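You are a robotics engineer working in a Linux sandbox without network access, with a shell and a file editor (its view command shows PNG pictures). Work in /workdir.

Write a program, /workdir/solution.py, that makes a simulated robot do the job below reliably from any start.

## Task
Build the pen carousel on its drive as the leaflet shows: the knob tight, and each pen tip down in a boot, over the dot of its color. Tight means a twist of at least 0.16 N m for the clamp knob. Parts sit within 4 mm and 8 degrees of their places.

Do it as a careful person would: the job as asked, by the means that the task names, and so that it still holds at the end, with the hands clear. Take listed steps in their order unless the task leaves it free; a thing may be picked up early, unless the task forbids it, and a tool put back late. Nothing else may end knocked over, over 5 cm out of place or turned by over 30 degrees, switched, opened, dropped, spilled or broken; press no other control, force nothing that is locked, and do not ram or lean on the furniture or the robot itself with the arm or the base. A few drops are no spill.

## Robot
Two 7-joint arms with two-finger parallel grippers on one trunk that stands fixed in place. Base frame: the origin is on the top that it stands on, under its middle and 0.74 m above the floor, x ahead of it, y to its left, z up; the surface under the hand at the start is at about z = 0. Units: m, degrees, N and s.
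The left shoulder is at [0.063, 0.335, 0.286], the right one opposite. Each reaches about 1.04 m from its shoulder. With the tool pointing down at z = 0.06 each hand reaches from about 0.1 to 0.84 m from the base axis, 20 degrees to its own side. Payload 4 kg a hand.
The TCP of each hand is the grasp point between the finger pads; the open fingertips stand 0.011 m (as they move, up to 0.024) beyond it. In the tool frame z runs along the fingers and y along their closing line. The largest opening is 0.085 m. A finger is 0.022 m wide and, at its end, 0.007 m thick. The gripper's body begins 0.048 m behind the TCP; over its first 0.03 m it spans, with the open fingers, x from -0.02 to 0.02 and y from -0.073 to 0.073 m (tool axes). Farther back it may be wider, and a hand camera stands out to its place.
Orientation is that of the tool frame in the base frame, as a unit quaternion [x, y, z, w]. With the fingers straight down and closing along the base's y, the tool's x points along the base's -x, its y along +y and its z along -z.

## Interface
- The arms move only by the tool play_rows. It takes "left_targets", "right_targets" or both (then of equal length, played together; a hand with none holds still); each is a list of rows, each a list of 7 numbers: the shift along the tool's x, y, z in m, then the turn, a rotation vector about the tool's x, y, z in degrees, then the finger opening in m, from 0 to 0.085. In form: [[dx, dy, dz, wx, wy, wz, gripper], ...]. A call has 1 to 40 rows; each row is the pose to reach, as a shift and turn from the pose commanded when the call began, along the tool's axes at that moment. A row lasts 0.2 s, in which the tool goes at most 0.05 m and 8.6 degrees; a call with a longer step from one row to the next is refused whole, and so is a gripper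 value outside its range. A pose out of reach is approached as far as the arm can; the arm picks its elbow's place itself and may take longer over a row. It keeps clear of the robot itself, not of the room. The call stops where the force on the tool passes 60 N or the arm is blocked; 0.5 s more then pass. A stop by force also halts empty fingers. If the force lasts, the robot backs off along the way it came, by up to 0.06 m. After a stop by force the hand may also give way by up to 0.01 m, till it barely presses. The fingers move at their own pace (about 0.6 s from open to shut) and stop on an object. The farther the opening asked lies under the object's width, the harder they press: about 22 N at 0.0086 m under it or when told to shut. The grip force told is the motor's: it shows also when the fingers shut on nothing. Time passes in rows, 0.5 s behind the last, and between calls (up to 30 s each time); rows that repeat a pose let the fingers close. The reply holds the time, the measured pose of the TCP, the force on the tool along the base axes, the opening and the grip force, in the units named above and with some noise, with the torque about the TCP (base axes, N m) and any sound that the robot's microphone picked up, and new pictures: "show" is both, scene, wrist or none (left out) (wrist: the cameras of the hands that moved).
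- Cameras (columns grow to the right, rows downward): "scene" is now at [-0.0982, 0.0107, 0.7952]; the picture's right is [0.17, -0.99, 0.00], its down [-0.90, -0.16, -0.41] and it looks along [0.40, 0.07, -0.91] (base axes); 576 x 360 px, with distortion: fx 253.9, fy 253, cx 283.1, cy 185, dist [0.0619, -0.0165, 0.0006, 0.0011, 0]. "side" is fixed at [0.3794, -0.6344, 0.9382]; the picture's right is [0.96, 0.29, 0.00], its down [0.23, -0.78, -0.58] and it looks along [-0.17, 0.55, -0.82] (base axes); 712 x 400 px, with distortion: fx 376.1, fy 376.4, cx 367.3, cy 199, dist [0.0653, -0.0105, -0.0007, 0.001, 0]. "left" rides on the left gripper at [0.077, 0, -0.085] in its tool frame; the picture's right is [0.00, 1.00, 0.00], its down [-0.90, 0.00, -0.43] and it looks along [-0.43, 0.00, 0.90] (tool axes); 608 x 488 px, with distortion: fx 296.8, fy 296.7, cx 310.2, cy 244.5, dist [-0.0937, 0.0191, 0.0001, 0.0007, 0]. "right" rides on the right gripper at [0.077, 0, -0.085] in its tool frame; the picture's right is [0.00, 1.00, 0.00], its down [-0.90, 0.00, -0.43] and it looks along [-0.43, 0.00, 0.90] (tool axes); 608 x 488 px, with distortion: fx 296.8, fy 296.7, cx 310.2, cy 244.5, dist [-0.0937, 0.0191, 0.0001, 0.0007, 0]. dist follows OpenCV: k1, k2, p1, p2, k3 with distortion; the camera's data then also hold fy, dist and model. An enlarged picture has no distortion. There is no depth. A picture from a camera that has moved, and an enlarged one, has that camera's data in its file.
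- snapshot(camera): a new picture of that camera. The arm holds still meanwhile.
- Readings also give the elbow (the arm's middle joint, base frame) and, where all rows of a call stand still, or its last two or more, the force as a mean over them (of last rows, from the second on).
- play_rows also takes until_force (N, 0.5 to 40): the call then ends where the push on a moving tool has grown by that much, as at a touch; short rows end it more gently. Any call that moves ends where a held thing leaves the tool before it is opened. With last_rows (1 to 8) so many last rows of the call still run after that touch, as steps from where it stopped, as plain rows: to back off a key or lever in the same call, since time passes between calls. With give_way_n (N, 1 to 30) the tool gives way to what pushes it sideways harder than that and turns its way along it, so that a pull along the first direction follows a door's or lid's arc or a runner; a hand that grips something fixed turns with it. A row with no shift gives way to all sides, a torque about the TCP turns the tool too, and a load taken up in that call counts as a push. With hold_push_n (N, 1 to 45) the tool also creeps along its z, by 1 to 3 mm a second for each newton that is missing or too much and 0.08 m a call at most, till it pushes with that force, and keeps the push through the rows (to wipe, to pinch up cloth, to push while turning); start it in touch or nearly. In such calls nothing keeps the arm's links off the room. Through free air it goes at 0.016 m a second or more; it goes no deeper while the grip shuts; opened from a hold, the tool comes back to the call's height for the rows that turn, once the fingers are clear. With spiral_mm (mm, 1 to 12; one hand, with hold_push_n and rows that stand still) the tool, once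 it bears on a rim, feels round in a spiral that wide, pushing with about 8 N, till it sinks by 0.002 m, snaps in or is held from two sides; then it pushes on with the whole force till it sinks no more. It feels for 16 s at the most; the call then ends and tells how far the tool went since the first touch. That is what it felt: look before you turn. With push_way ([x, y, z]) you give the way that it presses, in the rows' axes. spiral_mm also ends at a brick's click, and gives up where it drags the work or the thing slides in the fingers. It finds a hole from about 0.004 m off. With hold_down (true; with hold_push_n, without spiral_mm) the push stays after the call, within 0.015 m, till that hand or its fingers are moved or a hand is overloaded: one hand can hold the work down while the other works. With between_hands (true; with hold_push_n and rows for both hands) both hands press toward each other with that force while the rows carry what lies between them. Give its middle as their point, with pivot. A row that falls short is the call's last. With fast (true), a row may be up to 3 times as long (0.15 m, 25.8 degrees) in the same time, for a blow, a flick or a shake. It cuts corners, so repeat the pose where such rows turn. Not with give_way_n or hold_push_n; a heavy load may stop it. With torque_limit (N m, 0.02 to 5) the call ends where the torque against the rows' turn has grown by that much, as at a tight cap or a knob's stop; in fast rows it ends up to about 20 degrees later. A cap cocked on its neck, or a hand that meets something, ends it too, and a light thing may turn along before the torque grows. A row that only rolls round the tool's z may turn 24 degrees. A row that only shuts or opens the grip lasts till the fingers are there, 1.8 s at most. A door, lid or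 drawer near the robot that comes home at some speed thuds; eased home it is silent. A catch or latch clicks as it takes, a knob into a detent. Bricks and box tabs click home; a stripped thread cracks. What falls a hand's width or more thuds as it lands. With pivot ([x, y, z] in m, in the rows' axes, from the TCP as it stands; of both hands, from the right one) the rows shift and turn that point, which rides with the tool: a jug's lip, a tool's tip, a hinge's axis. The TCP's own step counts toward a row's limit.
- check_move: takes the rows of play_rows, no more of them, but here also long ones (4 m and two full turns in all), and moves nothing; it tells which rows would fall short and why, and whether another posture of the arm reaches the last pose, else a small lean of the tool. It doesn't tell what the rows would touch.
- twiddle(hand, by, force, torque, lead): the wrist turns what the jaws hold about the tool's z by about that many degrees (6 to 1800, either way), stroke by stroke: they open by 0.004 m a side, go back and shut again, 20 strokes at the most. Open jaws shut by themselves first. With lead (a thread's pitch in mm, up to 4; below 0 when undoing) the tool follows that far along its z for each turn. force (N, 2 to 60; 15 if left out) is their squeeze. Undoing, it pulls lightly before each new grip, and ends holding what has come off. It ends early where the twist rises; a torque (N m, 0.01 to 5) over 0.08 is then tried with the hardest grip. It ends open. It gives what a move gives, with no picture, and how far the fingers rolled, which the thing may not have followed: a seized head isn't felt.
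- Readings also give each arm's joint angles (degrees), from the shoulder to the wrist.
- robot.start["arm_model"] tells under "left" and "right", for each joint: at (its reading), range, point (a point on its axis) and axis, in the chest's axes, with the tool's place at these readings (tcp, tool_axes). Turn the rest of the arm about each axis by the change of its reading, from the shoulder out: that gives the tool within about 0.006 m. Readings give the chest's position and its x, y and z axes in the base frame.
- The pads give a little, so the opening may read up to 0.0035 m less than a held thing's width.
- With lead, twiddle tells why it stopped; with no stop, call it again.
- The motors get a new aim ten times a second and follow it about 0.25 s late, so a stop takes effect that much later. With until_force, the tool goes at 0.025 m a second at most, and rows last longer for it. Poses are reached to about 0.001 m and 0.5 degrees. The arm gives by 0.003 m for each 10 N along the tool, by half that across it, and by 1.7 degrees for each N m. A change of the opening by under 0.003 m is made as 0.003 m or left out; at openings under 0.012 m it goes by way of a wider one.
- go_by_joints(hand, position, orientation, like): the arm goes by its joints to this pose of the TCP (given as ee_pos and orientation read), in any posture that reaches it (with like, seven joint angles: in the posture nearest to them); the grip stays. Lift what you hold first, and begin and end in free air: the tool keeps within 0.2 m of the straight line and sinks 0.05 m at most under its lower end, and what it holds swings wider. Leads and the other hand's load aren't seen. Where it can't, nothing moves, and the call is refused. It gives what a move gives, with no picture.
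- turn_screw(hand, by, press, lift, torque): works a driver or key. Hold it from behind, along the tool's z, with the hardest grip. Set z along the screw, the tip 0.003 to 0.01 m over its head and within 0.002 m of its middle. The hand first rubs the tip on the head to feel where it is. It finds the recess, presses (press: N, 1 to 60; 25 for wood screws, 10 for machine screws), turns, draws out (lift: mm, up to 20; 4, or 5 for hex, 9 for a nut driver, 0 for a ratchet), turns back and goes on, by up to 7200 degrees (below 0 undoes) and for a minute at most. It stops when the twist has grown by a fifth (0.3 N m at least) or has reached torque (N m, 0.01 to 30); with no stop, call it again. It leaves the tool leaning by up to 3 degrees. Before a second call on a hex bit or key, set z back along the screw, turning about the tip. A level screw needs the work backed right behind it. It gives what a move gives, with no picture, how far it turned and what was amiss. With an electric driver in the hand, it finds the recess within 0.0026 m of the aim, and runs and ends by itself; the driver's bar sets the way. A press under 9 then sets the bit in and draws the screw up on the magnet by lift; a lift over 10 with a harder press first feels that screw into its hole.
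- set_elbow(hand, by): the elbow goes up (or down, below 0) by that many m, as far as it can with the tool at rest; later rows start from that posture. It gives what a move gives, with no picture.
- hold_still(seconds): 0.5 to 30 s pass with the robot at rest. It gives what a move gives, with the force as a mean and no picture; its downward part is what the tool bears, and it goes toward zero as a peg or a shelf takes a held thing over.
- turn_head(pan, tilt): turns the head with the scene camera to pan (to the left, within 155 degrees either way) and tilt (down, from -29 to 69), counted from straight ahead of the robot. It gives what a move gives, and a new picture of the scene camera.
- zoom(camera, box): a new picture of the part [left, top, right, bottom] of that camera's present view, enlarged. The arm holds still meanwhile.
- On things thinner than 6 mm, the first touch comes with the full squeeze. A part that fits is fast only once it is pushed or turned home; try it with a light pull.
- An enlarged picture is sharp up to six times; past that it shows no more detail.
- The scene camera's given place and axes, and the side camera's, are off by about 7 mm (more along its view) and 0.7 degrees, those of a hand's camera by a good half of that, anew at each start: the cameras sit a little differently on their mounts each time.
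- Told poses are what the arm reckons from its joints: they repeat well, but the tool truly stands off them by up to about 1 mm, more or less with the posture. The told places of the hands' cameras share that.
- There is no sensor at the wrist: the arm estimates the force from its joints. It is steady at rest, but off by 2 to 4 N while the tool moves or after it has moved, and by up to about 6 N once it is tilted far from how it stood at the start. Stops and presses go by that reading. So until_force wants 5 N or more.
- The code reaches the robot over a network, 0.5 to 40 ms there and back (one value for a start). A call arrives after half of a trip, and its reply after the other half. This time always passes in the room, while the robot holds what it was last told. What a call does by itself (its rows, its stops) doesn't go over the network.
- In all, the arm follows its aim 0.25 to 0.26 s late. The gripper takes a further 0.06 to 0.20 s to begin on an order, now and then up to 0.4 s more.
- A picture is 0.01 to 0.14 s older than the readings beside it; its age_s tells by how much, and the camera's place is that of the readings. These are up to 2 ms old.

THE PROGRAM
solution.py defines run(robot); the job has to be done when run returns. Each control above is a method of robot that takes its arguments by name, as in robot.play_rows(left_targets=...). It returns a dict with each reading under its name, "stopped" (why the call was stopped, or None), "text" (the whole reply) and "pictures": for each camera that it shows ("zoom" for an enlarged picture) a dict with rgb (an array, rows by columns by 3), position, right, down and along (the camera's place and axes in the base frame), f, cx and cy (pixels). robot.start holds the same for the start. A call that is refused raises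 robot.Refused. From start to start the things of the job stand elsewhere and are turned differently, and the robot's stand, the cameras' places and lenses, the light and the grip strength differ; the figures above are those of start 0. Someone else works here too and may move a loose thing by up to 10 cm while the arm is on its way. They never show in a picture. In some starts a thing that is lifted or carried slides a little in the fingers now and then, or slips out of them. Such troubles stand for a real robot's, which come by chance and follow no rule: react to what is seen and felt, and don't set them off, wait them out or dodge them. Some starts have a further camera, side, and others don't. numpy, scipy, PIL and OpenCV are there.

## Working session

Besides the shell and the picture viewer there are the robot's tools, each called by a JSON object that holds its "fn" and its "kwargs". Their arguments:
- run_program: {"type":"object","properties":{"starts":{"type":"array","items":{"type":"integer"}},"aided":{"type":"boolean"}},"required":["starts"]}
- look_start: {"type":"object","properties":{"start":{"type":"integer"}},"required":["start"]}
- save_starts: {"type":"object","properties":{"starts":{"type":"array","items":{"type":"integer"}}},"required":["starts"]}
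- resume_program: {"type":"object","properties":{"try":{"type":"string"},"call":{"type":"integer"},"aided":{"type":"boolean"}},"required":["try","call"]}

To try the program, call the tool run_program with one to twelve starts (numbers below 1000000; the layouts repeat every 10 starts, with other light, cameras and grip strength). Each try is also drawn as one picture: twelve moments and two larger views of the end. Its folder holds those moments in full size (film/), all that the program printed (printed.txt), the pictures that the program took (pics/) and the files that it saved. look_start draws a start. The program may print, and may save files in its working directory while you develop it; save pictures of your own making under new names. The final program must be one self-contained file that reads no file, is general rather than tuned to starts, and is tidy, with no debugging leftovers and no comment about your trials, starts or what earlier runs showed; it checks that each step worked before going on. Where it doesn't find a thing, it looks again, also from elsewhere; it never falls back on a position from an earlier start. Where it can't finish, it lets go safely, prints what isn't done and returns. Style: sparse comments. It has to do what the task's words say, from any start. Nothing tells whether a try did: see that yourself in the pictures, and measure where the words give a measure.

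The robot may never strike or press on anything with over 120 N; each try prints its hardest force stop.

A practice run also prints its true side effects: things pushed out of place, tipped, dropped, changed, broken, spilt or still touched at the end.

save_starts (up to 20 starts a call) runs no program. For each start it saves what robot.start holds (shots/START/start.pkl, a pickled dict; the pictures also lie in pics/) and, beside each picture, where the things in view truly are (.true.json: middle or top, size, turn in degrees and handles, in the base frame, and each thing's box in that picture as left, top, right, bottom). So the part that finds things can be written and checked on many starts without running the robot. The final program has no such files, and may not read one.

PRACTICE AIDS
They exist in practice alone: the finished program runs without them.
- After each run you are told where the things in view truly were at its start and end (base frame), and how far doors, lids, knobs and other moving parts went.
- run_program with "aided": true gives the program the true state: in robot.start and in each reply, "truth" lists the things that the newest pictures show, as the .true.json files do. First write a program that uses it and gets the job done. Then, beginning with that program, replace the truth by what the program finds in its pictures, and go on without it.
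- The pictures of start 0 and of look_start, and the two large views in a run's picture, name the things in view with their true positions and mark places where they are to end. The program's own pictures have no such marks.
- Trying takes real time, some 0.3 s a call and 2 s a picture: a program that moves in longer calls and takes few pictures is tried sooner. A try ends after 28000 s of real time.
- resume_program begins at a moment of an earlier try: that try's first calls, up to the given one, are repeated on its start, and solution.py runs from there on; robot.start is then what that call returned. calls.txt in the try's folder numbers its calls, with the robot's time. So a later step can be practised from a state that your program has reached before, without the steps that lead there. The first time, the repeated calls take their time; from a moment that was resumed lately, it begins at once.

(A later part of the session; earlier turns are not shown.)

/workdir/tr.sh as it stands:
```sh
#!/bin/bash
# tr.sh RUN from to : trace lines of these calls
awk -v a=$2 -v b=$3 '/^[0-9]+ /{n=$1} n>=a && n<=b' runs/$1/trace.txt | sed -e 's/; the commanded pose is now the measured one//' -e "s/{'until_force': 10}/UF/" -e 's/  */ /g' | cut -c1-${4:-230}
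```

{"fn": "run_program", "kwargs": {"starts": [80,83,84,86,87,89], "aided": true}}

```text
start 80: the program ran to its end; ended at 1281 s after 639 calls; force stops 0; side effects: none; picture: runs/022_start80/film.png
truly, at the start (base frame, m): carousel wheel middle [0.402, 0.28, 0.012], turned -96.0 degrees; rubber boot middle [0.392, -0.106, 0.01], turned -179.0 degrees; rubber boot middle [0.278, 0.223, 0.01], turned 129.0 degrees; rubber boot middle [0.204, 0.172, 0.01], turned 59.0 degrees; rubber boot middle [0.088, 0.145, 0.01], turned 167.0 degrees; rubber boot middle [0.504, -0.044, 0.01], turned -12.0 degrees; rubber boot middle [0.363, 0.143, 0.01], turned -75.0 degrees; rubber boot middle [0.26, 0.283, 0.01], turned -19.0 degrees; rubber boot middle [0.205, 0.334, 0.01], turned 7.0 degrees; spacer sleeve middle [0.408, -0.165, 0.009], turned -179.0 degrees; pen guide middle [0.502, -0.292, 0.01], turned 74.0 degrees; black plotter pen middle [0.303, -0.112, 0.007], turned -82.0 degrees; red plotter pen middle [0.095, -0.148, 0.008], turned 164.0 degrees; green plotter pen middle [0.293, -0.089, 0.007], turned -123.0 degrees; blue plotter pen middle [0.215, 0.068, 0.008], turned 151.0 degrees; purple plotter pen middle [0.141, 0.033, 0.008], turned 95.0 degrees
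truly, at the end (base frame, m): carousel wheel middle [0.316, 0.025, 0.041], turned -180.0 degrees; rubber boot middle [0.286, 0.055, 0.043], turned -133.0 degrees; rubber boot middle [0.346, 0.055, 0.043], turned 144.0 degrees; rubber boot middle [0.316, 0.067, 0.043], turned 58.0 degrees; rubber boot middle [0.316, -0.017, 0.043], turned 139.0 degrees; rubber boot middle [0.274, 0.025, 0.043], turned 34.0 degrees; rubber boot middle [0.286, -0.004, 0.043], turned -88.0 degrees; rubber boot middle [0.358, 0.025, 0.043], turned -5.0 degrees; rubber boot middle [0.346, -0.004, 0.043], turned -54.0 degrees; spacer sleeve middle [0.316, 0.025, 0.062], turned -134.0 degrees; pen guide middle [0.316, 0.025, 0.08], turned 88.0 degrees; black plotter pen middle [0.274, 0.027, 0.07], turned 139.0 degrees; red plotter pen middle [0.285, -0.004, 0.07], turned 32.0 degrees; green plotter pen middle [0.315, -0.017, 0.07], turned -35.0 degrees; blue plotter pen middle [0.345, -0.006, 0.07], turned -122.0 degrees; purple plotter pen middle [0.358, 0.023, 0.07], turned 176.0 degrees
344 stopped in row 4 (left hand): slip
399 the fingers didn't get the green pen
404 the green pen isn't where it was
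428 the fingers didn't get the green pen
432 the green pen isn't where it was
591 Done: the carousel is built and the knob is tight.

start 83: the program ran to its end; ended at 971 s after 410 calls; force stops 0; side effects: none; picture: runs/022_start83/film.png
truly, at the start (base frame, m): carousel wheel middle [0.405, 0.199, 0.012], turned 120.0 degrees; rubber boot middle [0.205, -0.071, 0.01], turned -69.0 degrees; rubber boot middle [0.301, 0.347, 0.01], turned 62.0 degrees; rubber boot middle [0.361, 0.085, 0.01], turned -155.0 degrees; rubber boot middle [0.199, 0.152, 0.01], turned 98.0 degrees; rubber boot middle [0.177, 0.023, 0.01], turned 50.0 degrees; rubber boot middle [0.522, -0.124, 0.01], turned 162.0 degrees; rubber boot middle [0.406, 0.086, 0.01], turned 79.0 degrees; rubber boot middle [0.175, -0.034, 0.01], turned 33.0 degrees; spacer sleeve middle [0.17, -0.339, 0.009], turned -120.0 degrees; pen guide middle [0.464, -0.334, 0.01], turned 136.0 degrees; black plotter pen middle [0.475, -0.042, 0.008], turned 96.0 degrees; red plotter pen middle [0.358, -0.173, 0.008], turned -1.0 degrees; green plotter pen middle [0.322, -0.387, 0.008], turned 129.0 degrees; blue plotter pen middle [0.134, -0.126, 0.008], turned 174.0 degrees; purple plotter pen middle [0.21, -0.416, 0.008], turned 90.0 degrees
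truly, at the end (base frame, m): carousel wheel middle [0.316, -0.025, 0.041], turned 90.0 degrees; rubber boot middle [0.286, 0.005, 0.043], turned -54.0 degrees; rubber boot middle [0.358, -0.025, 0.043], turned 63.0 degrees; rubber boot middle [0.316, -0.067, 0.043], turned -155.0 degrees; rubber boot middle [0.346, 0.005, 0.043], turned 98.0 degrees; rubber boot middle [0.286, -0.055, 0.043], turned 6.0 degrees; rubber boot middle [0.316, 0.017, 0.043], turned 132.0 degrees; rubber boot middle [0.346, -0.054, 0.043], turned 95.0 degrees; rubber boot middle [0.274, -0.025, 0.043], turned 21.0 degrees; spacer sleeve middle [0.316, -0.025, 0.062], turned 14.0 degrees; pen guide middle [0.316, -0.025, 0.08], turned -90.0 degrees; black plotter pen middle [0.274, -0.025, 0.07], turned -131.0 degrees; red plotter pen middle [0.286, -0.055, 0.07], turned 47.0 degrees; green plotter pen middle [0.316, -0.067, 0.07], turned -166.0 degrees; blue plotter pen middle [0.346, -0.055, 0.07], turned -150.0 degrees; purple plotter pen middle [0.358, -0.025, 0.07], turned -159.0 degrees
409 Done: the carousel is built and the knob is tight.

start 84: the program ran to its end; ended at 3767 s after 1938 calls; force stops 0; side effects: none; picture: runs/022_start84/film.png
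truly, at the start (base frame, m): carousel wheel middle [0.352, 0.257, 0.012], turned 7.0 degrees; rubber boot middle [0.402, 0.028, 0.01], turned -6.0 degrees; rubber boot middle [0.142, 0.118, 0.01], turned -35.0 degrees; rubber boot middle [0.408, 0.118, 0.01], turned 2.0 degrees; rubber boot middle [0.183, -0.086, 0.01], turned -161.0 degrees; rubber boot middle [0.374, -0.215, 0.01], turned -140.0 degrees; rubber boot middle [0.338, 0.091, 0.01], turned 144.0 degrees; rubber boot middle [0.265, 0.092, 0.01], turned -130.0 degrees; rubber boot middle [0.339, 0.139, 0.01], turned 11.0 degrees; spacer sleeve middle [0.496, -0.04, 0.009], turned 176.0 degrees; pen guide middle [0.374, -0.329, 0.01], turned 172.0 degrees; black plotter pen middle [0.487, -0.227, 0.008], turned -127.0 degrees; red plotter pen middle [0.209, -0.213, 0.008], turned 120.0 degrees; green plotter pen middle [0.154, -0.302, 0.008], turned 94.0 degrees; blue plotter pen middle [0.133, -0.015, 0.008], turned 148.0 degrees; purple plotter pen middle [0.33, -0.42, 0.008], turned 87.0 degrees
truly, at the end (base frame, m): carousel wheel middle [0.316, -0.075, 0.041], turned 0.0 degrees; rubber boot middle [0.286, -0.045, 0.043], turned 66.0 degrees; rubber boot middle [0.316, -0.117, 0.043], turned -36.0 degrees; rubber boot middle [0.345, -0.045, 0.043], turned 2.0 degrees; rubber boot middle [0.345, -0.105, 0.043], turned 21.0 degrees; rubber boot middle [0.316, -0.033, 0.043], turned -96.0 degrees; rubber boot middle [0.274, -0.075, 0.043], turned 159.0 degrees; rubber boot middle [0.286, -0.104, 0.043], turned -130.0 degrees; rubber boot middle [0.358, -0.075, 0.043], turned -37.0 degrees; spacer sleeve middle [0.316, -0.075, 0.062], turned 175.0 degrees; pen guide middle [0.316, -0.075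, 0.08], turned 179.0 degrees; black plotter pen middle [0.274, -0.075, 0.07], turned -167.0 degrees; red plotter pen middle [0.285, -0.104, 0.07], turned 31.0 degrees; green plotter pen middle [0.315, -0.117, 0.07], turned -151.0 degrees; blue plotter pen middle [0.346, -0.106, 0.07], turned -147.0 degrees; purple plotter pen middle [0.358, -0.076, 0.07], turned -165.0 degrees
 the yellow pen
841 the fingers have no room at the yellow pen
863 the fingers have no room at the yellow pen
885 the fingers have no room at the yellow pen
907 the fingers have no room at the yellow pen
929 the fingers have no room at the yellow pen
951 the fingers have no room at the yellow pen
973 the fingers have no room at the yellow pen
995 the fingers have no room at the yellow pen
1017 the fingers have no room at the yellow pen
1039 the fingers have no room at the yellow pen
1061 the fingers have no room at the yellow pen
1083 the fingers have no room at the yellow pen
1105 the fingers have no room at the yellow pen
1127 the fingers have no room at the yellow pen
1149 the fingers have no room at the yellow pen
1171 the fingers have no room at the yellow pen
1193 the fingers have no room at the yellow pen
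1215 the fingers have no room at the yellow pen
1237 the fingers have no room at the yellow pen
1259 the fingers have no room at the yellow pen
1281 the fingers have no room at the yellow pen
1303 the fingers have no room at the yellow pen
1325 the fingers have no room at the yellow pen
1347 the fingers have no room at the yellow pen
1369 the fingers have no room at the yellow pen
1391 the fingers have no room at the yellow pen
1413 the fingers have no room at the yellow pen
1435 the fingers have no room at the yellow pen
1457 the fingers have no room at the yellow pen
1479 the fingers have no room at the yellow pen
1501 the fingers have no room at the yellow pen
1523 the fingers have no room at the yellow pen
1545 the fingers have no room at the yellow pen
1567 the fingers have no room at the yellow pen
1589 the fingers have no room at the yellow pen
1611 the fingers have no room at the yellow pen
1633 the fingers have no room at the yellow pen
1655 the fingers have no room at the yellow pen
1677 the fingers have no room at the yellow pen
1699 the fingers have no room at the yellow pen
1721 the fingers have no room at the yellow pen
1743 the fingers have no room at the yellow pen
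1765 the fingers have no room at the yellow pen
1787 the fingers have no room at the yellow pen
1809 the fingers have no room at the yellow pen
1831 the fingers have no room at the yellow pen
1853 the fingers have no room at the yellow pen
1875 the fingers have no room at the yellow pen
1897 the fingers have no room at the yellow pen
1919 the fingers have no room at the yellow pen
1919 Not done (the fingers have no room at the yellow pen). Left to do: fit the yellow pen.

start 86: the program ran to its end; ended at 1227 s after 589 calls; force stops 0; side effects: none; picture: runs/022_start86/film.png
truly, at the start (base frame, m): carousel wheel middle [0.072, 0.164, 0.012], turned -149.0 degrees; rubber boot middle [0.477, -0.162, 0.01], turned 3.0 degrees; rubber boot middle [0.336, 0.13, 0.01], turned 59.0 degrees; rubber boot middle [0.455, 0.221, 0.01], turned 32.0 degrees; rubber boot middle [0.415, 0.115, 0.01], turned 111.0 degrees; rubber boot middle [0.339, -0.295, 0.01], turned -8.0 degrees; rubber boot middle [0.252, 0.111, 0.01], turned -81.0 degrees; rubber boot middle [0.238, 0.172, 0.01], turned -88.0 degrees; rubber boot middle [0.198, -0.013, 0.01], turned -164.0 degrees; spacer sleeve middle [0.382, 0.011, 0.009], turned -56.0 degrees; pen guide middle [0.407, -0.461, 0.01], turned 65.0 degrees; black plotter pen middle [0.336, -0.248, 0.008], turned -73.0 degrees; red plotter pen middle [0.462, -0.091, 0.008], turned 71.0 degrees; green plotter pen middle [0.223, -0.488, 0.007], turned -92.0 degrees; blue plotter pen middle [0.203, 0.039, 0.008], turned 44.0 degrees; purple plotter pen middle [0.479, -0.275, 0.008], turned -28.0 degrees
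truly, at the end (base frame, m): carousel wheel middle [0.316, -0.125, 0.041], turned 90.0 degrees; rubber boot middle [0.316, -0.083, 0.043], turned 95.0 degrees; rubber boot middle [0.286, -0.154, 0.043], turned -2.0 degrees; rubber boot middle [0.346, -0.154, 0.043], turned -12.0 degrees; rubber boot middle [0.274, -0.124, 0.043], turned 127.0 degrees; rubber boot middle [0.358, -0.125, 0.043], turned 8.0 degrees; rubber boot middle [0.287, -0.095, 0.043], turned -80.0 degrees; rubber boot middle [0.316, -0.167, 0.043], turned -86.0 degrees; rubber boot middle [0.346, -0.095, 0.043], turned 137.0 degrees; spacer sleeve middle [0.317, -0.125, 0.062], turned -40.0 degrees; pen guide middle [0.316, -0.125, 0.08], turned 89.0 degrees; black plotter pen middle [0.274, -0.125, 0.07], turned -93.0 degrees; red plotter pen middle [0.286, -0.154, 0.07], turned 64.0 degrees; green plotter pen middle [0.316, -0.167, 0.07], turned -109.0 degrees; blue plotter pen middle [0.346, -0.155, 0.07], turned 178.0 degrees; purple plotter pen middle [0.358, -0.125, 0.07], turned -167.0 degrees
445 there is no good grip on the black pen
454 there is no good grip on the black pen
463 there is no good grip on the black pen
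472 there is no good grip on the black pen
557 Done: the carousel is built and the knob is tight.

start 87: the program ran to its end; ended at 1683 s after 690 calls; force stops 0; side effects: none; picture: runs/022_start87/film.png
truly, at the start (base frame, m): carousel wheel middle [0.399, 0.086, 0.012], turned -165.0 degrees; rubber boot middle [0.253, 0.246, 0.01], turned 8.0 degrees; rubber boot middle [0.475, -0.06, 0.01], turned -89.0 degrees; rubber boot middle [0.235, 0.048, 0.01], turned 130.0 degrees; rubber boot middle [0.127, 0.039, 0.01], turned -14.0 degrees; rubber boot middle [0.415, -0.202, 0.01], turned 59.0 degrees; rubber boot middle [0.446, -0.022, 0.01], turned 20.0 degrees; rubber boot middle [0.305, 0.194, 0.01], turned -176.0 degrees; rubber boot middle [0.439, 0.222, 0.01], turned 179.0 degrees; spacer sleeve middle [0.345, -0.203, 0.009], turned 18.0 degrees; pen guide middle [0.348, -0.295, 0.01], turned 179.0 degrees; black plotter pen middle [0.379, -0.068, 0.008], turned 50.0 degrees; red plotter pen middle [0.135, -0.159, 0.008], turned 90.0 degrees; green plotter pen middle [0.124, -0.046, 0.008], turned 124.0 degrees; blue plotter pen middle [0.018, -0.103, 0.008], turned -58.0 degrees; purple plotter pen middle [0.184, -0.422, 0.007], turned 90.0 degrees
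truly, at the end (base frame, m): carousel wheel middle [0.266, -0.075, 0.041], turned -180.0 degrees; rubber boot middle [0.308, -0.075, 0.043], turned -96.0 degrees; rubber boot middle [0.296, -0.105, 0.043], turned -73.0 degrees; rubber boot middle [0.236, -0.045, 0.043], turned 145.0 degrees; rubber boot middle [0.224, -0.075, 0.043], turned 16.0 degrees; rubber boot middle [0.266, -0.117, 0.043], turned 104.0 degrees; rubber boot middle [0.236, -0.104, 0.043], turned 21.0 degrees; rubber boot middle [0.266, -0.033, 0.043], turned 66.0 degrees; rubber boot middle [0.296, -0.045, 0.043], turned 119.0 degrees; spacer sleeve middle [0.266, -0.075, 0.062], turned 64.0 degrees; pen guide middle [0.266, -0.075, 0.08], turned -90.0 degrees; black plotter pen middle [0.224, -0.076, 0.07], turned 70.0 degrees; red plotter pen middle [0.236, -0.105, 0.07], turned 73.0 degrees; green plotter pen middle [0.266, -0.117, 0.07], turned -154.0 degrees; blue plotter pen middle [0.296, -0.105, 0.07], turned -116.0 degrees; purple plotter pen middle [0.308, -0.075, 0.07], turned -121.0 degrees
331 the fingers met something at the orange pen
336 the fingers met something at the orange pen
374 the fingers have no room at the purple pen
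689 Done: the carousel is built and the knob is tight.

start 89: the program ran to its end; ended at 1186 s after 530 calls; force stops 0; side effects: none; picture: runs/022_start89/film.png
truly, at the start (base frame, m): carousel wheel middle [0.466, 0.274, 0.012], turned -86.0 degrees; rubber boot middle [0.253, 0.186, 0.01], turned -47.0 degrees; rubber boot middle [0.433, 0.078, 0.01], turned -55.0 degrees; rubber boot middle [0.353, 0.104, 0.01], turned 38.0 degrees; rubber boot middle [0.295, 0.3, 0.01], turned 9.0 degrees; rubber boot middle [0.287, -0.126, 0.01], turned 14.0 degrees; rubber boot middle [0.358, -0.177, 0.01], turned -98.0 degrees; rubber boot middle [0.213, 0.114, 0.01], turned -35.0 degrees; rubber boot middle [0.201, 0.016, 0.01], turned 41.0 degrees; spacer sleeve middle [0.42, 0.157, 0.009], turned -129.0 degrees; pen guide middle [0.452, -0.418, 0.01], turned -63.0 degrees; black plotter pen middle [0.212, -0.374, 0.008], turned -74.0 degrees; red plotter pen middle [0.374, -0.124, 0.008], turned 52.0 degrees; green plotter pen middle [0.409, -0.073, 0.008], turned 154.0 degrees; blue plotter pen middle [0.481, -0.131, 0.008], turned -21.0 degrees; purple plotter pen middle [0.136, -0.219, 0.008], turned -90.0 degrees
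truly, at the end (base frame, m): carousel wheel middle [0.316, -0.025, 0.041], turned -180.0 degrees; rubber boot middle [0.346, 0.005, 0.043], turned -61.0 degrees; rubber boot middle [0.286, -0.055, 0.043], turned -84.0 degrees; rubber boot middle [0.316, -0.067, 0.043], turned 52.0 degrees; rubber boot middle [0.358, -0.025, 0.043], turned 11.0 degrees; rubber boot middle [0.286, 0.005, 0.043], turned 89.0 degrees; rubber boot middle [0.315, 0.017, 0.043], turned -21.0 degrees; rubber boot middle [0.345, -0.055, 0.043], turned -67.0 degrees; rubber boot middle [0.274, -0.025, 0.043], turned 86.0 degrees; spacer sleeve middle [0.316, -0.025, 0.062], turned -158.0 degrees; pen guide middle [0.316, -0.025, 0.08], turned -1.0 degrees; black plotter pen middle [0.274, -0.024, 0.07], turned 162.0 degrees; red plotter pen middle [0.286, -0.055, 0.07], turned 90.0 degrees; green plotter pen middle [0.315, -0.067, 0.07], turned 98.0 degrees; blue plotter pen middle [0.345, -0.055, 0.07], turned 178.0 degrees; purple plotter pen middle [0.358, -0.026, 0.07], turned 85.0 degrees
174 the fingers didn't get the boot
178 the boot isn't where it was
527 Done: the carousel is built and the knob is tight.
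```

```bash
cd /workdir; cat /tmp/bash_jobs.1000/9e073c9aaa84/stdout | tail -n +19 | cut -c1-200 | head -20; grep -n "^##" runs/022_start84/trace.txt | grep -v -E "load|carrier|confirm|seat|review|track|colour" | sed -e 's/  */ /g' | cut -c1-170 | sed -n 14,75p
```

```text
layout 0
   pen 6 [ 0.3  -0.09] NONE 0.2s
layout 1
layout 2
   pen 6 [ 0.17 -0.1 ] NONE 0.2s
layout 3
   pen 2 [ 0.14 -0.21] r c3.4 t45 w12 o24 -> c2.3 az30 t-42 0.4s
layout 5
   pen 1 [ 0.23 -0.01] NONE 0.2s
layout 6
layout 7
   pen 0 [ 0.19 -0.42] NONE 0.2s
layout 8
layout 9
237:## take boot None right cost 1.0 [ 0.4467 -0.4804 0.0094] 0.016 0.028 0
254:## lay [ 0.51 -0.45 0.0101] cost 1.7
264:## take boot None right cost 1.0 [ 0.5082 -0.4507 0.0094] 0.016 0.028 0
287:## lay [ 0.51 -0.45 0.0101] cost 1.7
289:## TROUBLE stopped (right hand): the held thing left the tool; the commanded pose is now the measured one
312:## hunt boot None [ 0.6063 -0.5002 0.01 ] 3
318:## take boot None right cost 1.2 [0.4026 0.0289 0.0093] 0.016 0.028 0
340:## lay [0.45 0.09 0.0101] cost 1.3
349:## take boot None right cost 0.9 [0.4495 0.0903 0.0094] 0.016 0.028 0
371:## lay [0.45 0.09 0.0101] cost 1.3
380:## take boot None right cost 0.9 [0.4497 0.0883 0.0094] 0.016 0.028 0
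401:## take boot None right cost 0.9 [0.3382 0.0916 0.0093] 0.016 0.028 0
422:## take boot None right cost 0.8 [0.2657 0.0929 0.0093] 0.016 0.028 0
443:## take boot None right cost 0.9 [0.1506 0.12 0.0094] 0.016 0.028 0
466:## lay [0.18 0.12 0.0101] cost 1.2
476:## take boot None right cost 0.9 [0.1789 0.1209 0.0094] 0.016 0.028 0
499:## lay [0.18 0.12 0.0101] cost 1.2
509:## take boot None right cost 0.9 [0.1794 0.1202 0.0094] 0.016 0.028 0
541:## take boot None right cost 7.9 [ 0.6062 -0.4993 0.0089] 0.016 0.023 -30
546:## lay [ 0.48 -0.42 0.0086] cost 3.0
561:## take boot None right cost 2.6 [ 0.4809 -0.4184 0.0079] 0.016 0.028 45
605:## take sleeve None right cost 0.9 [ 0.4962 -0.0395 0.0085] 0.025 0.037000000000000005 -15
626:## take guide None right cost 0.4 [ 0.3746 -0.3286 0.01 ] 0.028 0.04 0
650:## take knob None right cost 1.5 [ 0.1524 -0.4088 0.012 ] 0.0292 0.0412 -30
682:## knob [ 0.3164 -0.0743 0.0899] 0.79 2
687:## take pen 6 right cost 1.4 [ 0.1598 -0.3008 0.0082] 0.012 0.024 45
697:## pen [-1.3934 -0.9601 -0.34 ] [-0.4023 -1.4785 0.7039] 0.82
714:## take pen 0 right cost 2.3 [ 0.3373 -0.4198 0.0082] 0.012 0.024 -35
723:## pen [0.3166 0.8786 0.9609] [0.0317 2.7364 0.2293] 0.82
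740:## take pen 1 left cost 1.0 [ 0.4939 -0.1036 0.0082] 0.012 0.024 45
749:## pen [-0.8682 0.3794 0.5858] [-0.4602 -2.8295 0.7931] 0.85
767:## take pen 7 right cost 1.6 [ 0.138 -0.0083 0.0082] 0.012 0.024 -35
776:## pen [-0.2132 0.7827 1.7648] [ 0.5604 1.6377 -0.737 ] 0.81
782:## pen [-4.3681 -0.4809 5.8681] [ 3.2653 1.6528 -4.3516] 0.79
808:## take pen 4 right cost 2.3 [ 0.4827 -0.2228 0.0082] 0.012 0.024 35
817:## pen [-1.9231 -0.1651 1.6294] [ 0.5937 -0.6489 -1.0831] 0.87
833:## take pen 3 right cost 1.9 [ 0.2534 -0.444 0.0082] 0.012 0.024 35
839:## TROUBLE stopped (right hand): the held thing left the tool; the commanded pose is now the measured one
849:## hunt pen 3 [ 0.3164 -0.0744 0.04 ] 3
870:## hunt pen 3 [ 0.0446 -0.0472 0.01 ] 3
877:## take pen 5 right cost 3.8 [ 0.2152 -0.2089 0.0082] 0.012 0.024 35
886:## pen [-0.288 0.6997 1.6146] [-0.2895 -2.6703 0.5502] 0.84
902:## take pen 2 right cost 4.2 [ 0.4813 -0.3317 0.0082] 0.012 0.024 20
907:## lay [ 0.48 -0.39 0.0089] cost 2.0
922:## take pen 2 right cost 1.2 [ 0.4811 -0.3857 0.0082] 0.012 0.024 35
950:## pen [-1.4539 1.6048 -0.3965] [ 0.4304 -4.3409 -0.7544] 0.81
961:## TROUBLE the fingers have no room at the yellow pen
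982:## hunt pen 3 [ 0.0446 -0.0474 0.01 ] 3
984:## TROUBLE the fingers have no room at the yellow pen
1007:## hunt pen 3 [ 0.0447 -0.0474 0.01 ] 3
1009:## TROUBLE the fingers have no room at the yellow pen
1032:## hunt pen 3 [ 0.0448 -0.0471 0.01 ] 3
1034:## TROUBLE the fingers have no room at the yellow pen
1057:## hunt pen 3 [ 0.0449 -0.0469 0.01 ] 3
1059:## TROUBLE the fingers have no room at the yellow pen
1082:## hunt pen 3 [ 0.0447 -0.0472 0.01 ] 3
1084:## TROUBLE the fingers have no room at the yellow pen
1107:## hunt pen 3 [ 0.0446 -0.0471 0.01 ] 3
1109:## TROUBLE the fingers have no room at the yellow pen
1132:## hunt pen 3 [ 0.0449 -0.0471 0.01 ] 3
1134:## TROUBLE the fingers have no room at the yellow pen
1157:## hunt pen 3 [ 0.044 -0.0477 0.01 ] 3
```

View /workdir/runs/022_start84/film.png

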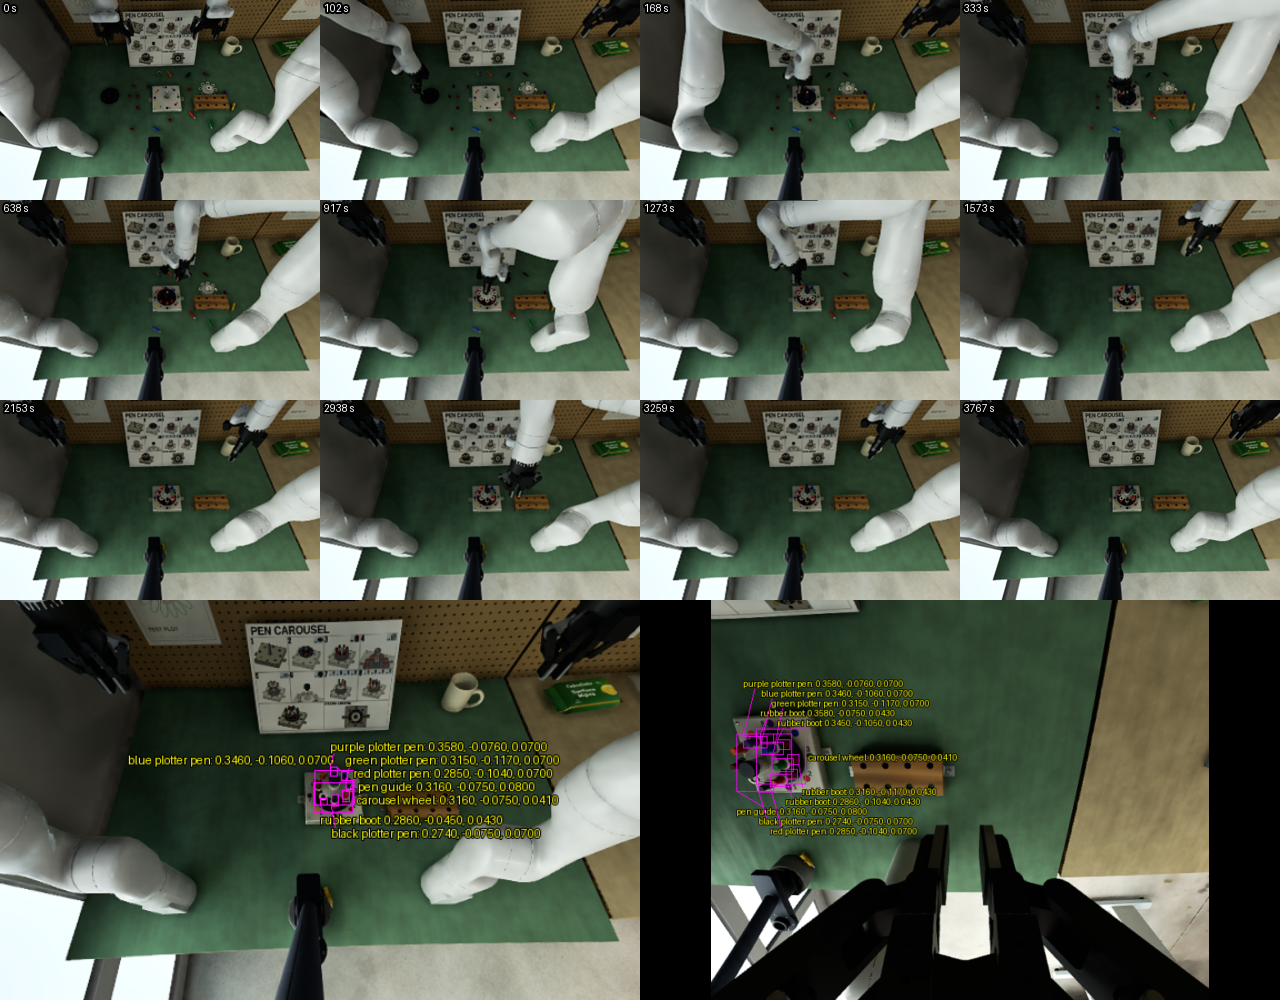

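```bash
cd /workdir; grep "^##" runs/022_start84/trace.txt | sed -e 's/  */ /g' -e "s/Seat(kind=//" | cut -c1-130 | sed -n 1,95p
```

```text
## cal right [ 0.3164 -0.0744 0.0263 0.2281] [-0.0007 0.0009 -0.0049 0.0007 0.0101 -0.0047] 40 0.09
## cal left [ 0.3158 -0.0756 0.0263 0.0959] [ 0.0001 0.004 -0.0007 -0.0036 -0.0003 -0.0014] 40 0.15
## track wheel [ 0.4717 -0.0385 0. ] 0.84 0.84 
## take wheel None left cost 0.4 [0.3519 0.2574 0.012 ] 0.028 0.04 0
## load wheel [0.0035 0.2839 0.0023] 0.79 [ 0.0006 -0.4982 0.0928] 0.81
## seat 'wheel', dot=None) fall 0.6 cost 0.2 [ 0.3096 -0.3592 -0.149 ]
## confirm wheel [-0.3024 0.1664 -0.0283] 0.81
## track boot [ 1.2655 -0.4885 0. ] 0.96 0.96 open 0.82
## take boot None left cost 0.9 [0.3395 0.139 0.0093] 0.016 0.028 0
## load boot [0.225 0.4269 0.1466] 0.53 [-0. -2.5983 0. ] 0.48
## carrier [-0.0686 -0.1342 0.0584] -0.3 0.74
## seat 'boot', dot=0) fall 2.6 cost 0.9 [-0.1634 -0.2319 2.0498]
## load boot [-0.2051 0.3598 -0.1327] 0.46 [ 0. -3.7299 -0. ] 0.50
## carrier [-0.1813 -0.3146 0.1477] 0.4 0.74
## seat 'boot', dot=0) fall 0.3 cost 0.9 [-0.2665 0.1559 -0.2503]
## confirm boot [-0.0243 0.4449 -0.0742] 0.91
## track boot [ 0.9471 -0.3961 0. ] 0.96 0.96 open 0.83
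## take boot None left cost 0.8 [0.4079 0.1186 0.0093] 0.016 0.028 0
## load boot [-0.1846 0.5071 -0.1178] 0.45 [ 0. -1.2551 -0. ] 0.48
## carrier [-0.2187 -0.1693 0.1327] 0.7 0.70
## seat 'boot', dot=1) fall 0.1 cost 0.8 [ 0.2508 0.0574 -0.4519]
## confirm boot [ 0.4801 -0.1354 0.0032] 0.93
## track boot [1.7217 0.135 0. ] 0.96 0.96 open 0.80
## take boot None right cost 0.9 [0.1428 0.119 0.0093] 0.016 0.028 0
## load boot [0.1995 0.9888 0.1341] 0.49 [-0. -2.1837 -0. ] 0.49
## carrier [ 0.9084 0.3816 -0.0245] 0.9 0.67
## seat 'boot', dot=2) fall 3.1 cost 0.9 [0.9711 0.096 2.5514]
## load boot [0.2267 0.058 0.1522] 0.52 [ 0. -2.1866 -0. ] 0.50
## carrier [ 0.3873 0.2156 -0.0367] 1.2 0.63
## seat 'boot', dot=2) fall 3.2 cost 0.9 [1.0045 0.197 2.6515]
## lay [0.15 0.12 0.0101] cost 1.2
## track boot [ 0.4647 -0.6667 0. ] 0.95 0.95 open 0.81
## take boot None right cost 0.9 [ 0.3745 -0.2149 0.0093] 0.016 0.028 0
## load boot [-0.2317 1.3187 -0.1559] 0.57 [-0. -1.6739 -0. ] 0.55
## carrier [ 0.2368 -0.1045 0.1009] 0.9 0.65
## seat 'boot', dot=2) fall 0.4 cost 0.9 [ 0.2296 0.0767 -0.15 ]
## confirm boot [-0.0612 0.2712 -0.1015] 0.9
## track boot [ 1.241 -0.5601 0. ] 0.96 0.96 open 0.81
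## take boot None right cost 1.0 [ 0.1837 -0.0849 0.0093] 0.016 0.028 0
## load boot [0.4418 1.3482 0.2952] 0.63 [-0. -1.6742 -0. ] 0.59
## carrier [-0.0118 0.2651 -0.0685] 1.0 0.66
## seat 'boot', dot=3) fall 22.6 cost 1.0 [-0.0048 -0.298 22.0476]
## TROUBLE the boot slipped out
## hunt boot None [ 0.2979 -0.0435 0.01 ] 3
## locate boot [ 0.2876 -0.046 0.0455] [-0.37 0.11 -0.92] support 0.80 colour 0.81 open -1.42
## track boot [-0.4763 0.1965 0. ] 0.77 0.77 open 0.98
## take boot None right cost 2.2 [ 0.2871 -0.0458 0.0455] 0.016 0.028 -8
## load boot [ 0.7645 -0.7973 0.5216] 0.40 [ 0. -5.2774 -0. ] 0.50
## carrier [ 0.0617 0.1275 -0.0214] 0.8 0.73
## seat 'boot', dot=3) fall 4.0 cost 0.9 [-0.5408 0.7559 3.426 ]
## load boot [ 0.9617 -0.237 0.6571] 0.40 [ 0. -4.4776 0. ] 0.44
## carrier [ 0.2758 -0.4166 0.0324] -0.2 0.71
## load boot [ 0.6375 -0.2314 0.4337] 0.44 [0. 0.3521 0. ] 0.46
## carrier [ 0.0932 -0.5301 0.0359] -0.1 0.71
## seat 'boot', dot=3) fall 3.2 cost 0.9 [-1.9102 1.2433 2.6271]
## lay [ 0.45 -0.48 0.0101] cost 1.6
## track boot [-3.3195 -0.4397 0. ] 0.96 0.96 open 0.83
## take boot None right cost 1.0 [ 0.4467 -0.4804 0.0094] 0.016 0.028 0
## load boot [ 1.2278 -0.8098 0.8379] 0.61 [ 0. -1.0687 -0. ] 0.63
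## carrier [ 0.3874 -0.4602 -0.0612] -0.2 0.72
## seat 'boot', dot=3) fall 3.3 cost 0.9 [-1.3233 1.3671 2.7783]
## load boot [ 0.4094 -0.6502 0.2784] 0.57 [ 0. -10.4277 0. ] 0.74
## lay [ 0.51 -0.45 0.0101] cost 1.7
## track boot [-1.785 -0.6916 0. ] 0.97 0.97 open 0.82
## take boot None right cost 1.0 [ 0.5082 -0.4507 0.0094] 0.016 0.028 0
## load boot [ 0.4691 -1.0603 0.3161] 0.64 [ 0. -2.3886 -0. ] 0.62
## carrier [ 0.1078 -0.0542 -0.0208] -0.1 0.71
## seat 'boot', dot=3) fall 2.7 cost 0.7 [-0.6273 0.4928 2.1653]
## load boot [0.0705 0.0727 0.0474] 0.57 [ 0. -6.3892 -0. ] 0.83
## carrier [ 0.3403 -0.2494 -0.0625] -0.1 0.71
## seat 'boot', dot=3) fall 2.9 cost 0.7 [-0.4728 0.6231 2.3656]
## lay [ 0.51 -0.45 0.0101] cost 1.7
## TROUBLE stopped (right hand): the held thing left the tool; the commanded pose is now the measured one
## hunt boot None [ 0.6063 -0.5002 0.01 ] 3
## locate boot [ 0.607 -0.4999 0.0089] [ 0.77 -0.64 0.05] support 0.83 colour 1.00 open 0.10
## track boot [ 0.2813 -0.2901 0. ] 0.91 0.91 open 0.81
## take boot None right cost 1.2 [0.4026 0.0289 0.0093] 0.016 0.028 0
## load boot [ 0.1408 -0.6229 0.0945] 0.61 [-0. -2.1877 -0. ] 0.61
## carrier [ 0.3336 -0.3909 -0.0533] -0.1 0.71
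## seat 'boot', dot=3) fall 3.0 cost 0.8 [-0.1296 0.7848 2.4466]
## load boot [ 0.1976 -0.0979 0.1332] 0.62 [ 0. -1.7355 -0. ] 0.62
## carrier [ 0.1529 -0.4457 -0.0109] -0.1 0.72
## seat 'boot', dot=3) fall 2.8 cost 0.9 [-0.3506 0.3075 2.2462]
## lay [0.45 0.09 0.0101] cost 1.3
## track boot [-0.4544 0.3357 0. ] 0.91 0.91 open 0.81
## take boot None right cost 0.9 [0.4495 0.0903 0.0094] 0.016 0.028 0
## load boot [ 0.5853 -0.4465 0.3972] 0.56 [-0. -4.3487 0. ] 0.63
## carrier [ 0.3659 -0.466 -0.0586] -0.1 0.70
## seat 'boot', dot=3) fall 3.1 cost 0.8 [-0.4131 0.6195 2.5832]
## load boot [ 0.1513 -0.6686 0.1022] 0.58 [-0. -5.7726 0. ] 0.64
## carrier [ 0.3819 -0.1709 -0.0773] -0.2 0.67
## seat 'boot', dot=3) fall 3.2 cost 0.9 [-0.516 0.9144 2.6827]
## lay [0.45 0.09 0.0101] cost 1.3
## track boot [-0.2608 -1.6879 0. ] 0.89 0.89 open 0.81
## take boot None right cost 0.9 [0.4497 0.0883 0.0094] 0.016 0.028 0
```

```bash
cd /workdir; ./tr.sh 022_start84 833 872 200 | cut -c1-200; cat g4.py
```

```text
833 go_b r 1685+1.7 [ 0.4303 -0.1497 0.3399] q [ 26 14 0 84 0 82 -26] F [-1.3, 1.0, 1.6] w 0.0167 0.0 
834 zoom r [124, 0, 484, 290] # 248
835 go_b r 1688+2.8 [ 0.0858 -0.0478 0.1643] q [ 67 12 -2 125 -18 49 -57] F [-0.1, 3.9, 1.8] w 0.0167 0.0 
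836 zoom r [203, 116, 418, 288] # 249
837 go_b r 1690+2.5 [ 0.0765 -0.0737 0.1644] q [ 69 2 0 138 -24 37 -90] F [-0.3, 0.7, 3.0] w 0.0167 0.1 
838 zoom r [204, 117, 418, 289] # 250
839 go_b r 1698+7.8 [ 0.3898 -0.3303 0.3001] q [ 7 4 8 104 0 72 51] F [-0.6, 2.0, 1.2] w 0.0167 0.1 
840 go_b r 1704+5.2 [0.1012 0.0511 0.1233] q [ 54 63 -46 72 16 98 141] F [-1.7, 2.3, 1.4] w 0.0167 0.0 
841 zoom r [203, 117, 417, 288] # 251
## hunt pen 3 [ 0.0449 -0.0471 0.01 ] 3
## locate pen [ 0.0399 -0.0455 0.009 ] [0.93 0.34 0.16] support 0.65 colour 0.65 open -0.46
## TROUBLE the fingers have no room at the yellow pen
842 play r 1707+3.3 [0.1016 0.051 0.1607] q [ 54 60 -48 71 15 101 140] F [-2.0, 2.2, 0.5] w 0.0167 0.1 (2, [26.0, 0.3, -26.1, 17.0]) 
843 go_b r 1710+3.2 [ 0.3568 -0.1677 0.2999] q [ 15 5 -14 102 1 72 101] F [-1.2, 1.1, 2.2] w 0.0167 0.1 
844 go_b r 1715+4.7 [ 0.36 -0.4505 0.4002] q [-9 1 13 89 0 91 22] F [-0.3, 1.7, 1.2] w 0.0167 0.1 
845 go_b r 1716+1.3 [ 0.4305 -0.4193 0.3394] q [-12 10 2 90 0 80 14] F [-0.5, 1.2, 2.0] w 0.0167 0.1 
846 zoom r [124, 0, 484, 290] # 252
847 go_b r 1718+1.7 [ 0.2893 -0.4196 0.3401] q [-21 -9 1 108 0 80 21] F [-0.3, 0.9, 2.9] w 0.0167 0.0 
848 zoom r [124, 0, 484, 290] # 253
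849 go_b r 1719+1.3 [ 0.1692 -0.4195 0.3394] q [-27 -18 1 115 5 91 28] F [-0.4, 1.8, 3.0] w 0.0167 0.0 
850 zoom r [124, 0, 484, 290] # 254
851 go_b r 1724+4.6 [ 0.1699 -0.1498 0.3399] q [ 45 -9 -2 109 -7 86 -46] F [0.5, 0.3, 0.8] w 0.0167 0.1 
852 zoom r [124, 0, 484, 290] # 255
853 go_b r 1725+1.2 [ 0.2902 -0.1497 0.3393] q [ 40 -2 2 103 0 80 -38] F [-0.5, 2.0, 1.1] w 0.0167 0.1 
854 zoom r [124, 0, 484, 290] # 256
855 go_b r 1726+1.7 [ 0.4303 -0.1504 0.3395] q [ 25 14 0 84 0 82 -26] F [-0.9, 0.8, 2.1] w 0.0167 0.1 
856 zoom r [124, 0, 484, 290] # 257
857 go_b r 1729+2.8 [ 0.0849 -0.0478 0.164 ] q [ 67 13 -2 125 -18 49 -57] F [0.8, 2.2, 2.2] w 0.0167 0.0 
858 zoom r [203, 117, 417, 289] # 258
859 go_b r 1732+2.5 [ 0.0758 -0.0741 0.1645] q [ 69 3 0 138 -24 37 -90] F [0.0, 2.2, 3.0] w 0.0167 0.1 
860 zoom r [204, 117, 418, 289] # 259
861 go_b r 1740+7.9 [ 0.3879 -0.3321 0.2999] q [ 14 4 16 104 -1 72 51] F [-1.2, 3.8, 1.5] w 0.0167 0.0 
862 go_b r 1745+5.2 [0.0999 0.0503 0.1229] q [ 54 63 -46 72 16 98 141] F [-1.2, 1.2, 1.4] w 0.0167 0.1 
863 zoom r [203, 117, 418, 289] # 260
## hunt pen 3 [ 0.044 -0.0477 0.01 ] 3
## locate pen [ 0.0403 -0.0455 0.0094] [0.93 0.33 0.17] support 0.62 colour 0.63 open -0.47
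## TROUBLE the fingers have no room at the yellow pen
864 play r 1748+3.2 [0.0995 0.0501 0.1604] q [ 54 60 -48 71 15 101 140] F [-2.1, 2.4, 0.7] w 0.0167 0.1 (2, [26.3, 0.6, -25.8, 17.0]) 
865 go_b r 1751+3.2 [ 0.3604 -0.1687 0.2994] q [ 14 6 -15 102 0 72 101] F [-1.4, 2.0, 1.4] w 0.0167 0.1 
866 go_b r 1756+4.7 [ 0.3601 -0.4502 0.4 ] q [-10 1 13 89 0 90 22] F [1.1, 1.9, 0.5] w 0.0167 0.1 
867 go_b r 1757+1.4 [ 0.4298 -0.4196 0.3397] q [-14 10 0 90 0 81 14] F [-0.9, 1.0, 0.9] w 0.0167 0.0 
868 zoom r [124, 0, 484, 290] # 261
869 go_b r 1759+1.6 [ 0.2899 -0.42 0.3404] q [-18 -9 3 108 0 80 21] F [-0.5, 2.4, 1.2] w 0.0167 0.0 
870 zoom r [124, 0, 484, 290] # 262
871 go_b r 1760+1.4 [ 0.1701 -0.4196 0.3399] q [-28 -18 1 115 5 91 28] F [0.9, 1.6, 1.6] w 0.0167 0.1 
872 zoom r [124, 0, 484, 290] # 263
from lg import *
ims=[]; cache={}
for a in sys.argv[1:]:
    r,i=a.split(':'); run=glob.glob('runs/*'+r)[-1][5:] if '_' not in r else r
    if run not in cache: cache[run]=load(run)
    im=bgr(cache[run][int(i)],.8); cv2.putText(im,a[-12:],(5,25),0,.8,(0,255,255),2); ims.append(cv2.resize(im,(400,321),interpolation=cv2.INTER_AREA))
mont(ims,'v/a.png',4)
```

```bash
cd /workdir; python g4.py 022_start84:249 022_start84:250 022_start84:251 022_start84:255; grep -n -B7 -A3 "TROUBLE stopped" runs/022_start84/trace.txt | sed -e 's/  */ /g' | cut -c1-170 | tail -24
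```

```text
282-## carrier [ 0.3403 -0.2494 -0.0625] -0.1 0.71
283-213 play r 375+1.0 [ 0.2865 -0.0455 0.1613] q [ 51 19 -1 114 0 47 -67] F [0.8, 1.8, -1.8] w 0.0119 13.0 (1, [0.3, 0.1, 0.0, 8.0]) 
284-214 play r 379+4.3 [ 0.2862 -0.0452 0.0725] q [ 51 29 0 120 0 30 -67] F [-0.2, 1.1, 6.7] w 0.0119 12.9 (19, [-0.3, -0.4, 90.9, 8.0]) {'until_force': 10} 
285-## seat Seat(kind='boot', dot=3) fall 2.9 cost 0.7 [-0.4728 0.6231 2.3656]
286-215 play r 381+1.9 [ 0.2861 -0.0463 0.1613] q [ 51 18 0 114 0 47 -66] F [-0.9, 0.9, -0.4] w 0.0119 13.2 (7, [0.3, 0.4, -90.9, 8.0]) 
287-## lay [ 0.51 -0.45 0.0101] cost 1.7
288-216 go_b r 386+4.7 [ 0.3973 -0.2489 0.2846] q [ 15 7 2 103 0 70 -81] F [2.1, 2.0, 0.7] w 0.0076 0.0 stopped (right hand): the held thing left the tool; the commanded 
289:## TROUBLE stopped (right hand): the held thing left the tool; the commanded pose is now the measured one
290-217 play r 387+0.9 [ 0.3973 -0.2488 0.2846] q [ 15 7 2 103 0 70 -81] F [2.1, 2.0, 0.6] w 0.0135 0.1 (1, [0.0, 0.0, 0.0, 13.6]) 
291-218 go_b r 388+1.2 [ 0.3981 -0.2486 0.2796] q [ 15 7 2 104 0 69 -89] F [0.7, 2.1, 0.6] w 0.0135 0.1 
292-219 zoom r [124, 0, 484, 290] # 63
--
832-## colour 3 [3.69 0.72 1.22 0.06 1.35 2.08 1.81 3.79]
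833-## take pen 3 right cost 1.9 [ 0.2534 -0.444 0.0082] 0.012 0.024 35
834-605 play r 1253+1.5 [ 0.2769 -0.4558 0.0635] q [ 12 64 70 112 -40 82 -126] F [-1.3, 0.4, 2.6] w 0.0235 0.1 (2, [19.1, -0.1, 55.6, 24.0]) 
835-606 play r 1255+2.1 [ 0.2771 -0.456 0.028 ] q [ 11 68 66 112 -44 79 -126] F [-0.5, 2.5, 2.4] w 0.0235 0.1 (8, [-20.1, 0.0, 28.7, 24.0]) {'until_force': 10} 
836-607 play r 1257+1.5 [ 0.2768 -0.4562 0.0278] q [ 11 68 66 112 -44 79 -125] F [-0.1, 2.9, 3.1] w 0.0116 21.8 (1, [0.0, 0.0, 0.0, 4.0]) 
837-608 play r 1258+1.5 [ 0.2765 -0.4557 0.0982] q [ 14 60 72 111 -36 84 -127] F [0.1, 2.4, 1.5] w 0.0116 21.7 (5, [40.2, 0.0, -57.3, 4.0]) 
838-609 go_b r 1265+6.6 [ 0.3477 -0.1749 0.2896] q [ 32 4 4 106 1 70 -54] F [0.5, 1.1, 2.2] w 0.0035 0.0 stopped (right hand): the held thing left the tool; the commanded
839:## TROUBLE stopped (right hand): the held thing left the tool; the commanded pose is now the measured one
840-610 play r 1266+0.9 [ 0.3477 -0.1749 0.2896] q [ 32 4 4 106 1 70 -54] F [0.4, 1.2, 2.1] w 0.0097 0.1 (1, [0.0, 0.0, 0.0, 9.5]) 
841-611 go_b r 1267+1.2 [ 0.3577 -0.1797 0.2799] q [ 30 6 4 106 0 69 -44] F [-0.4, 2.3, 1.8] w 0.0097 0.0 
842-612 zoom r [124, 0, 484, 290] # 166
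```

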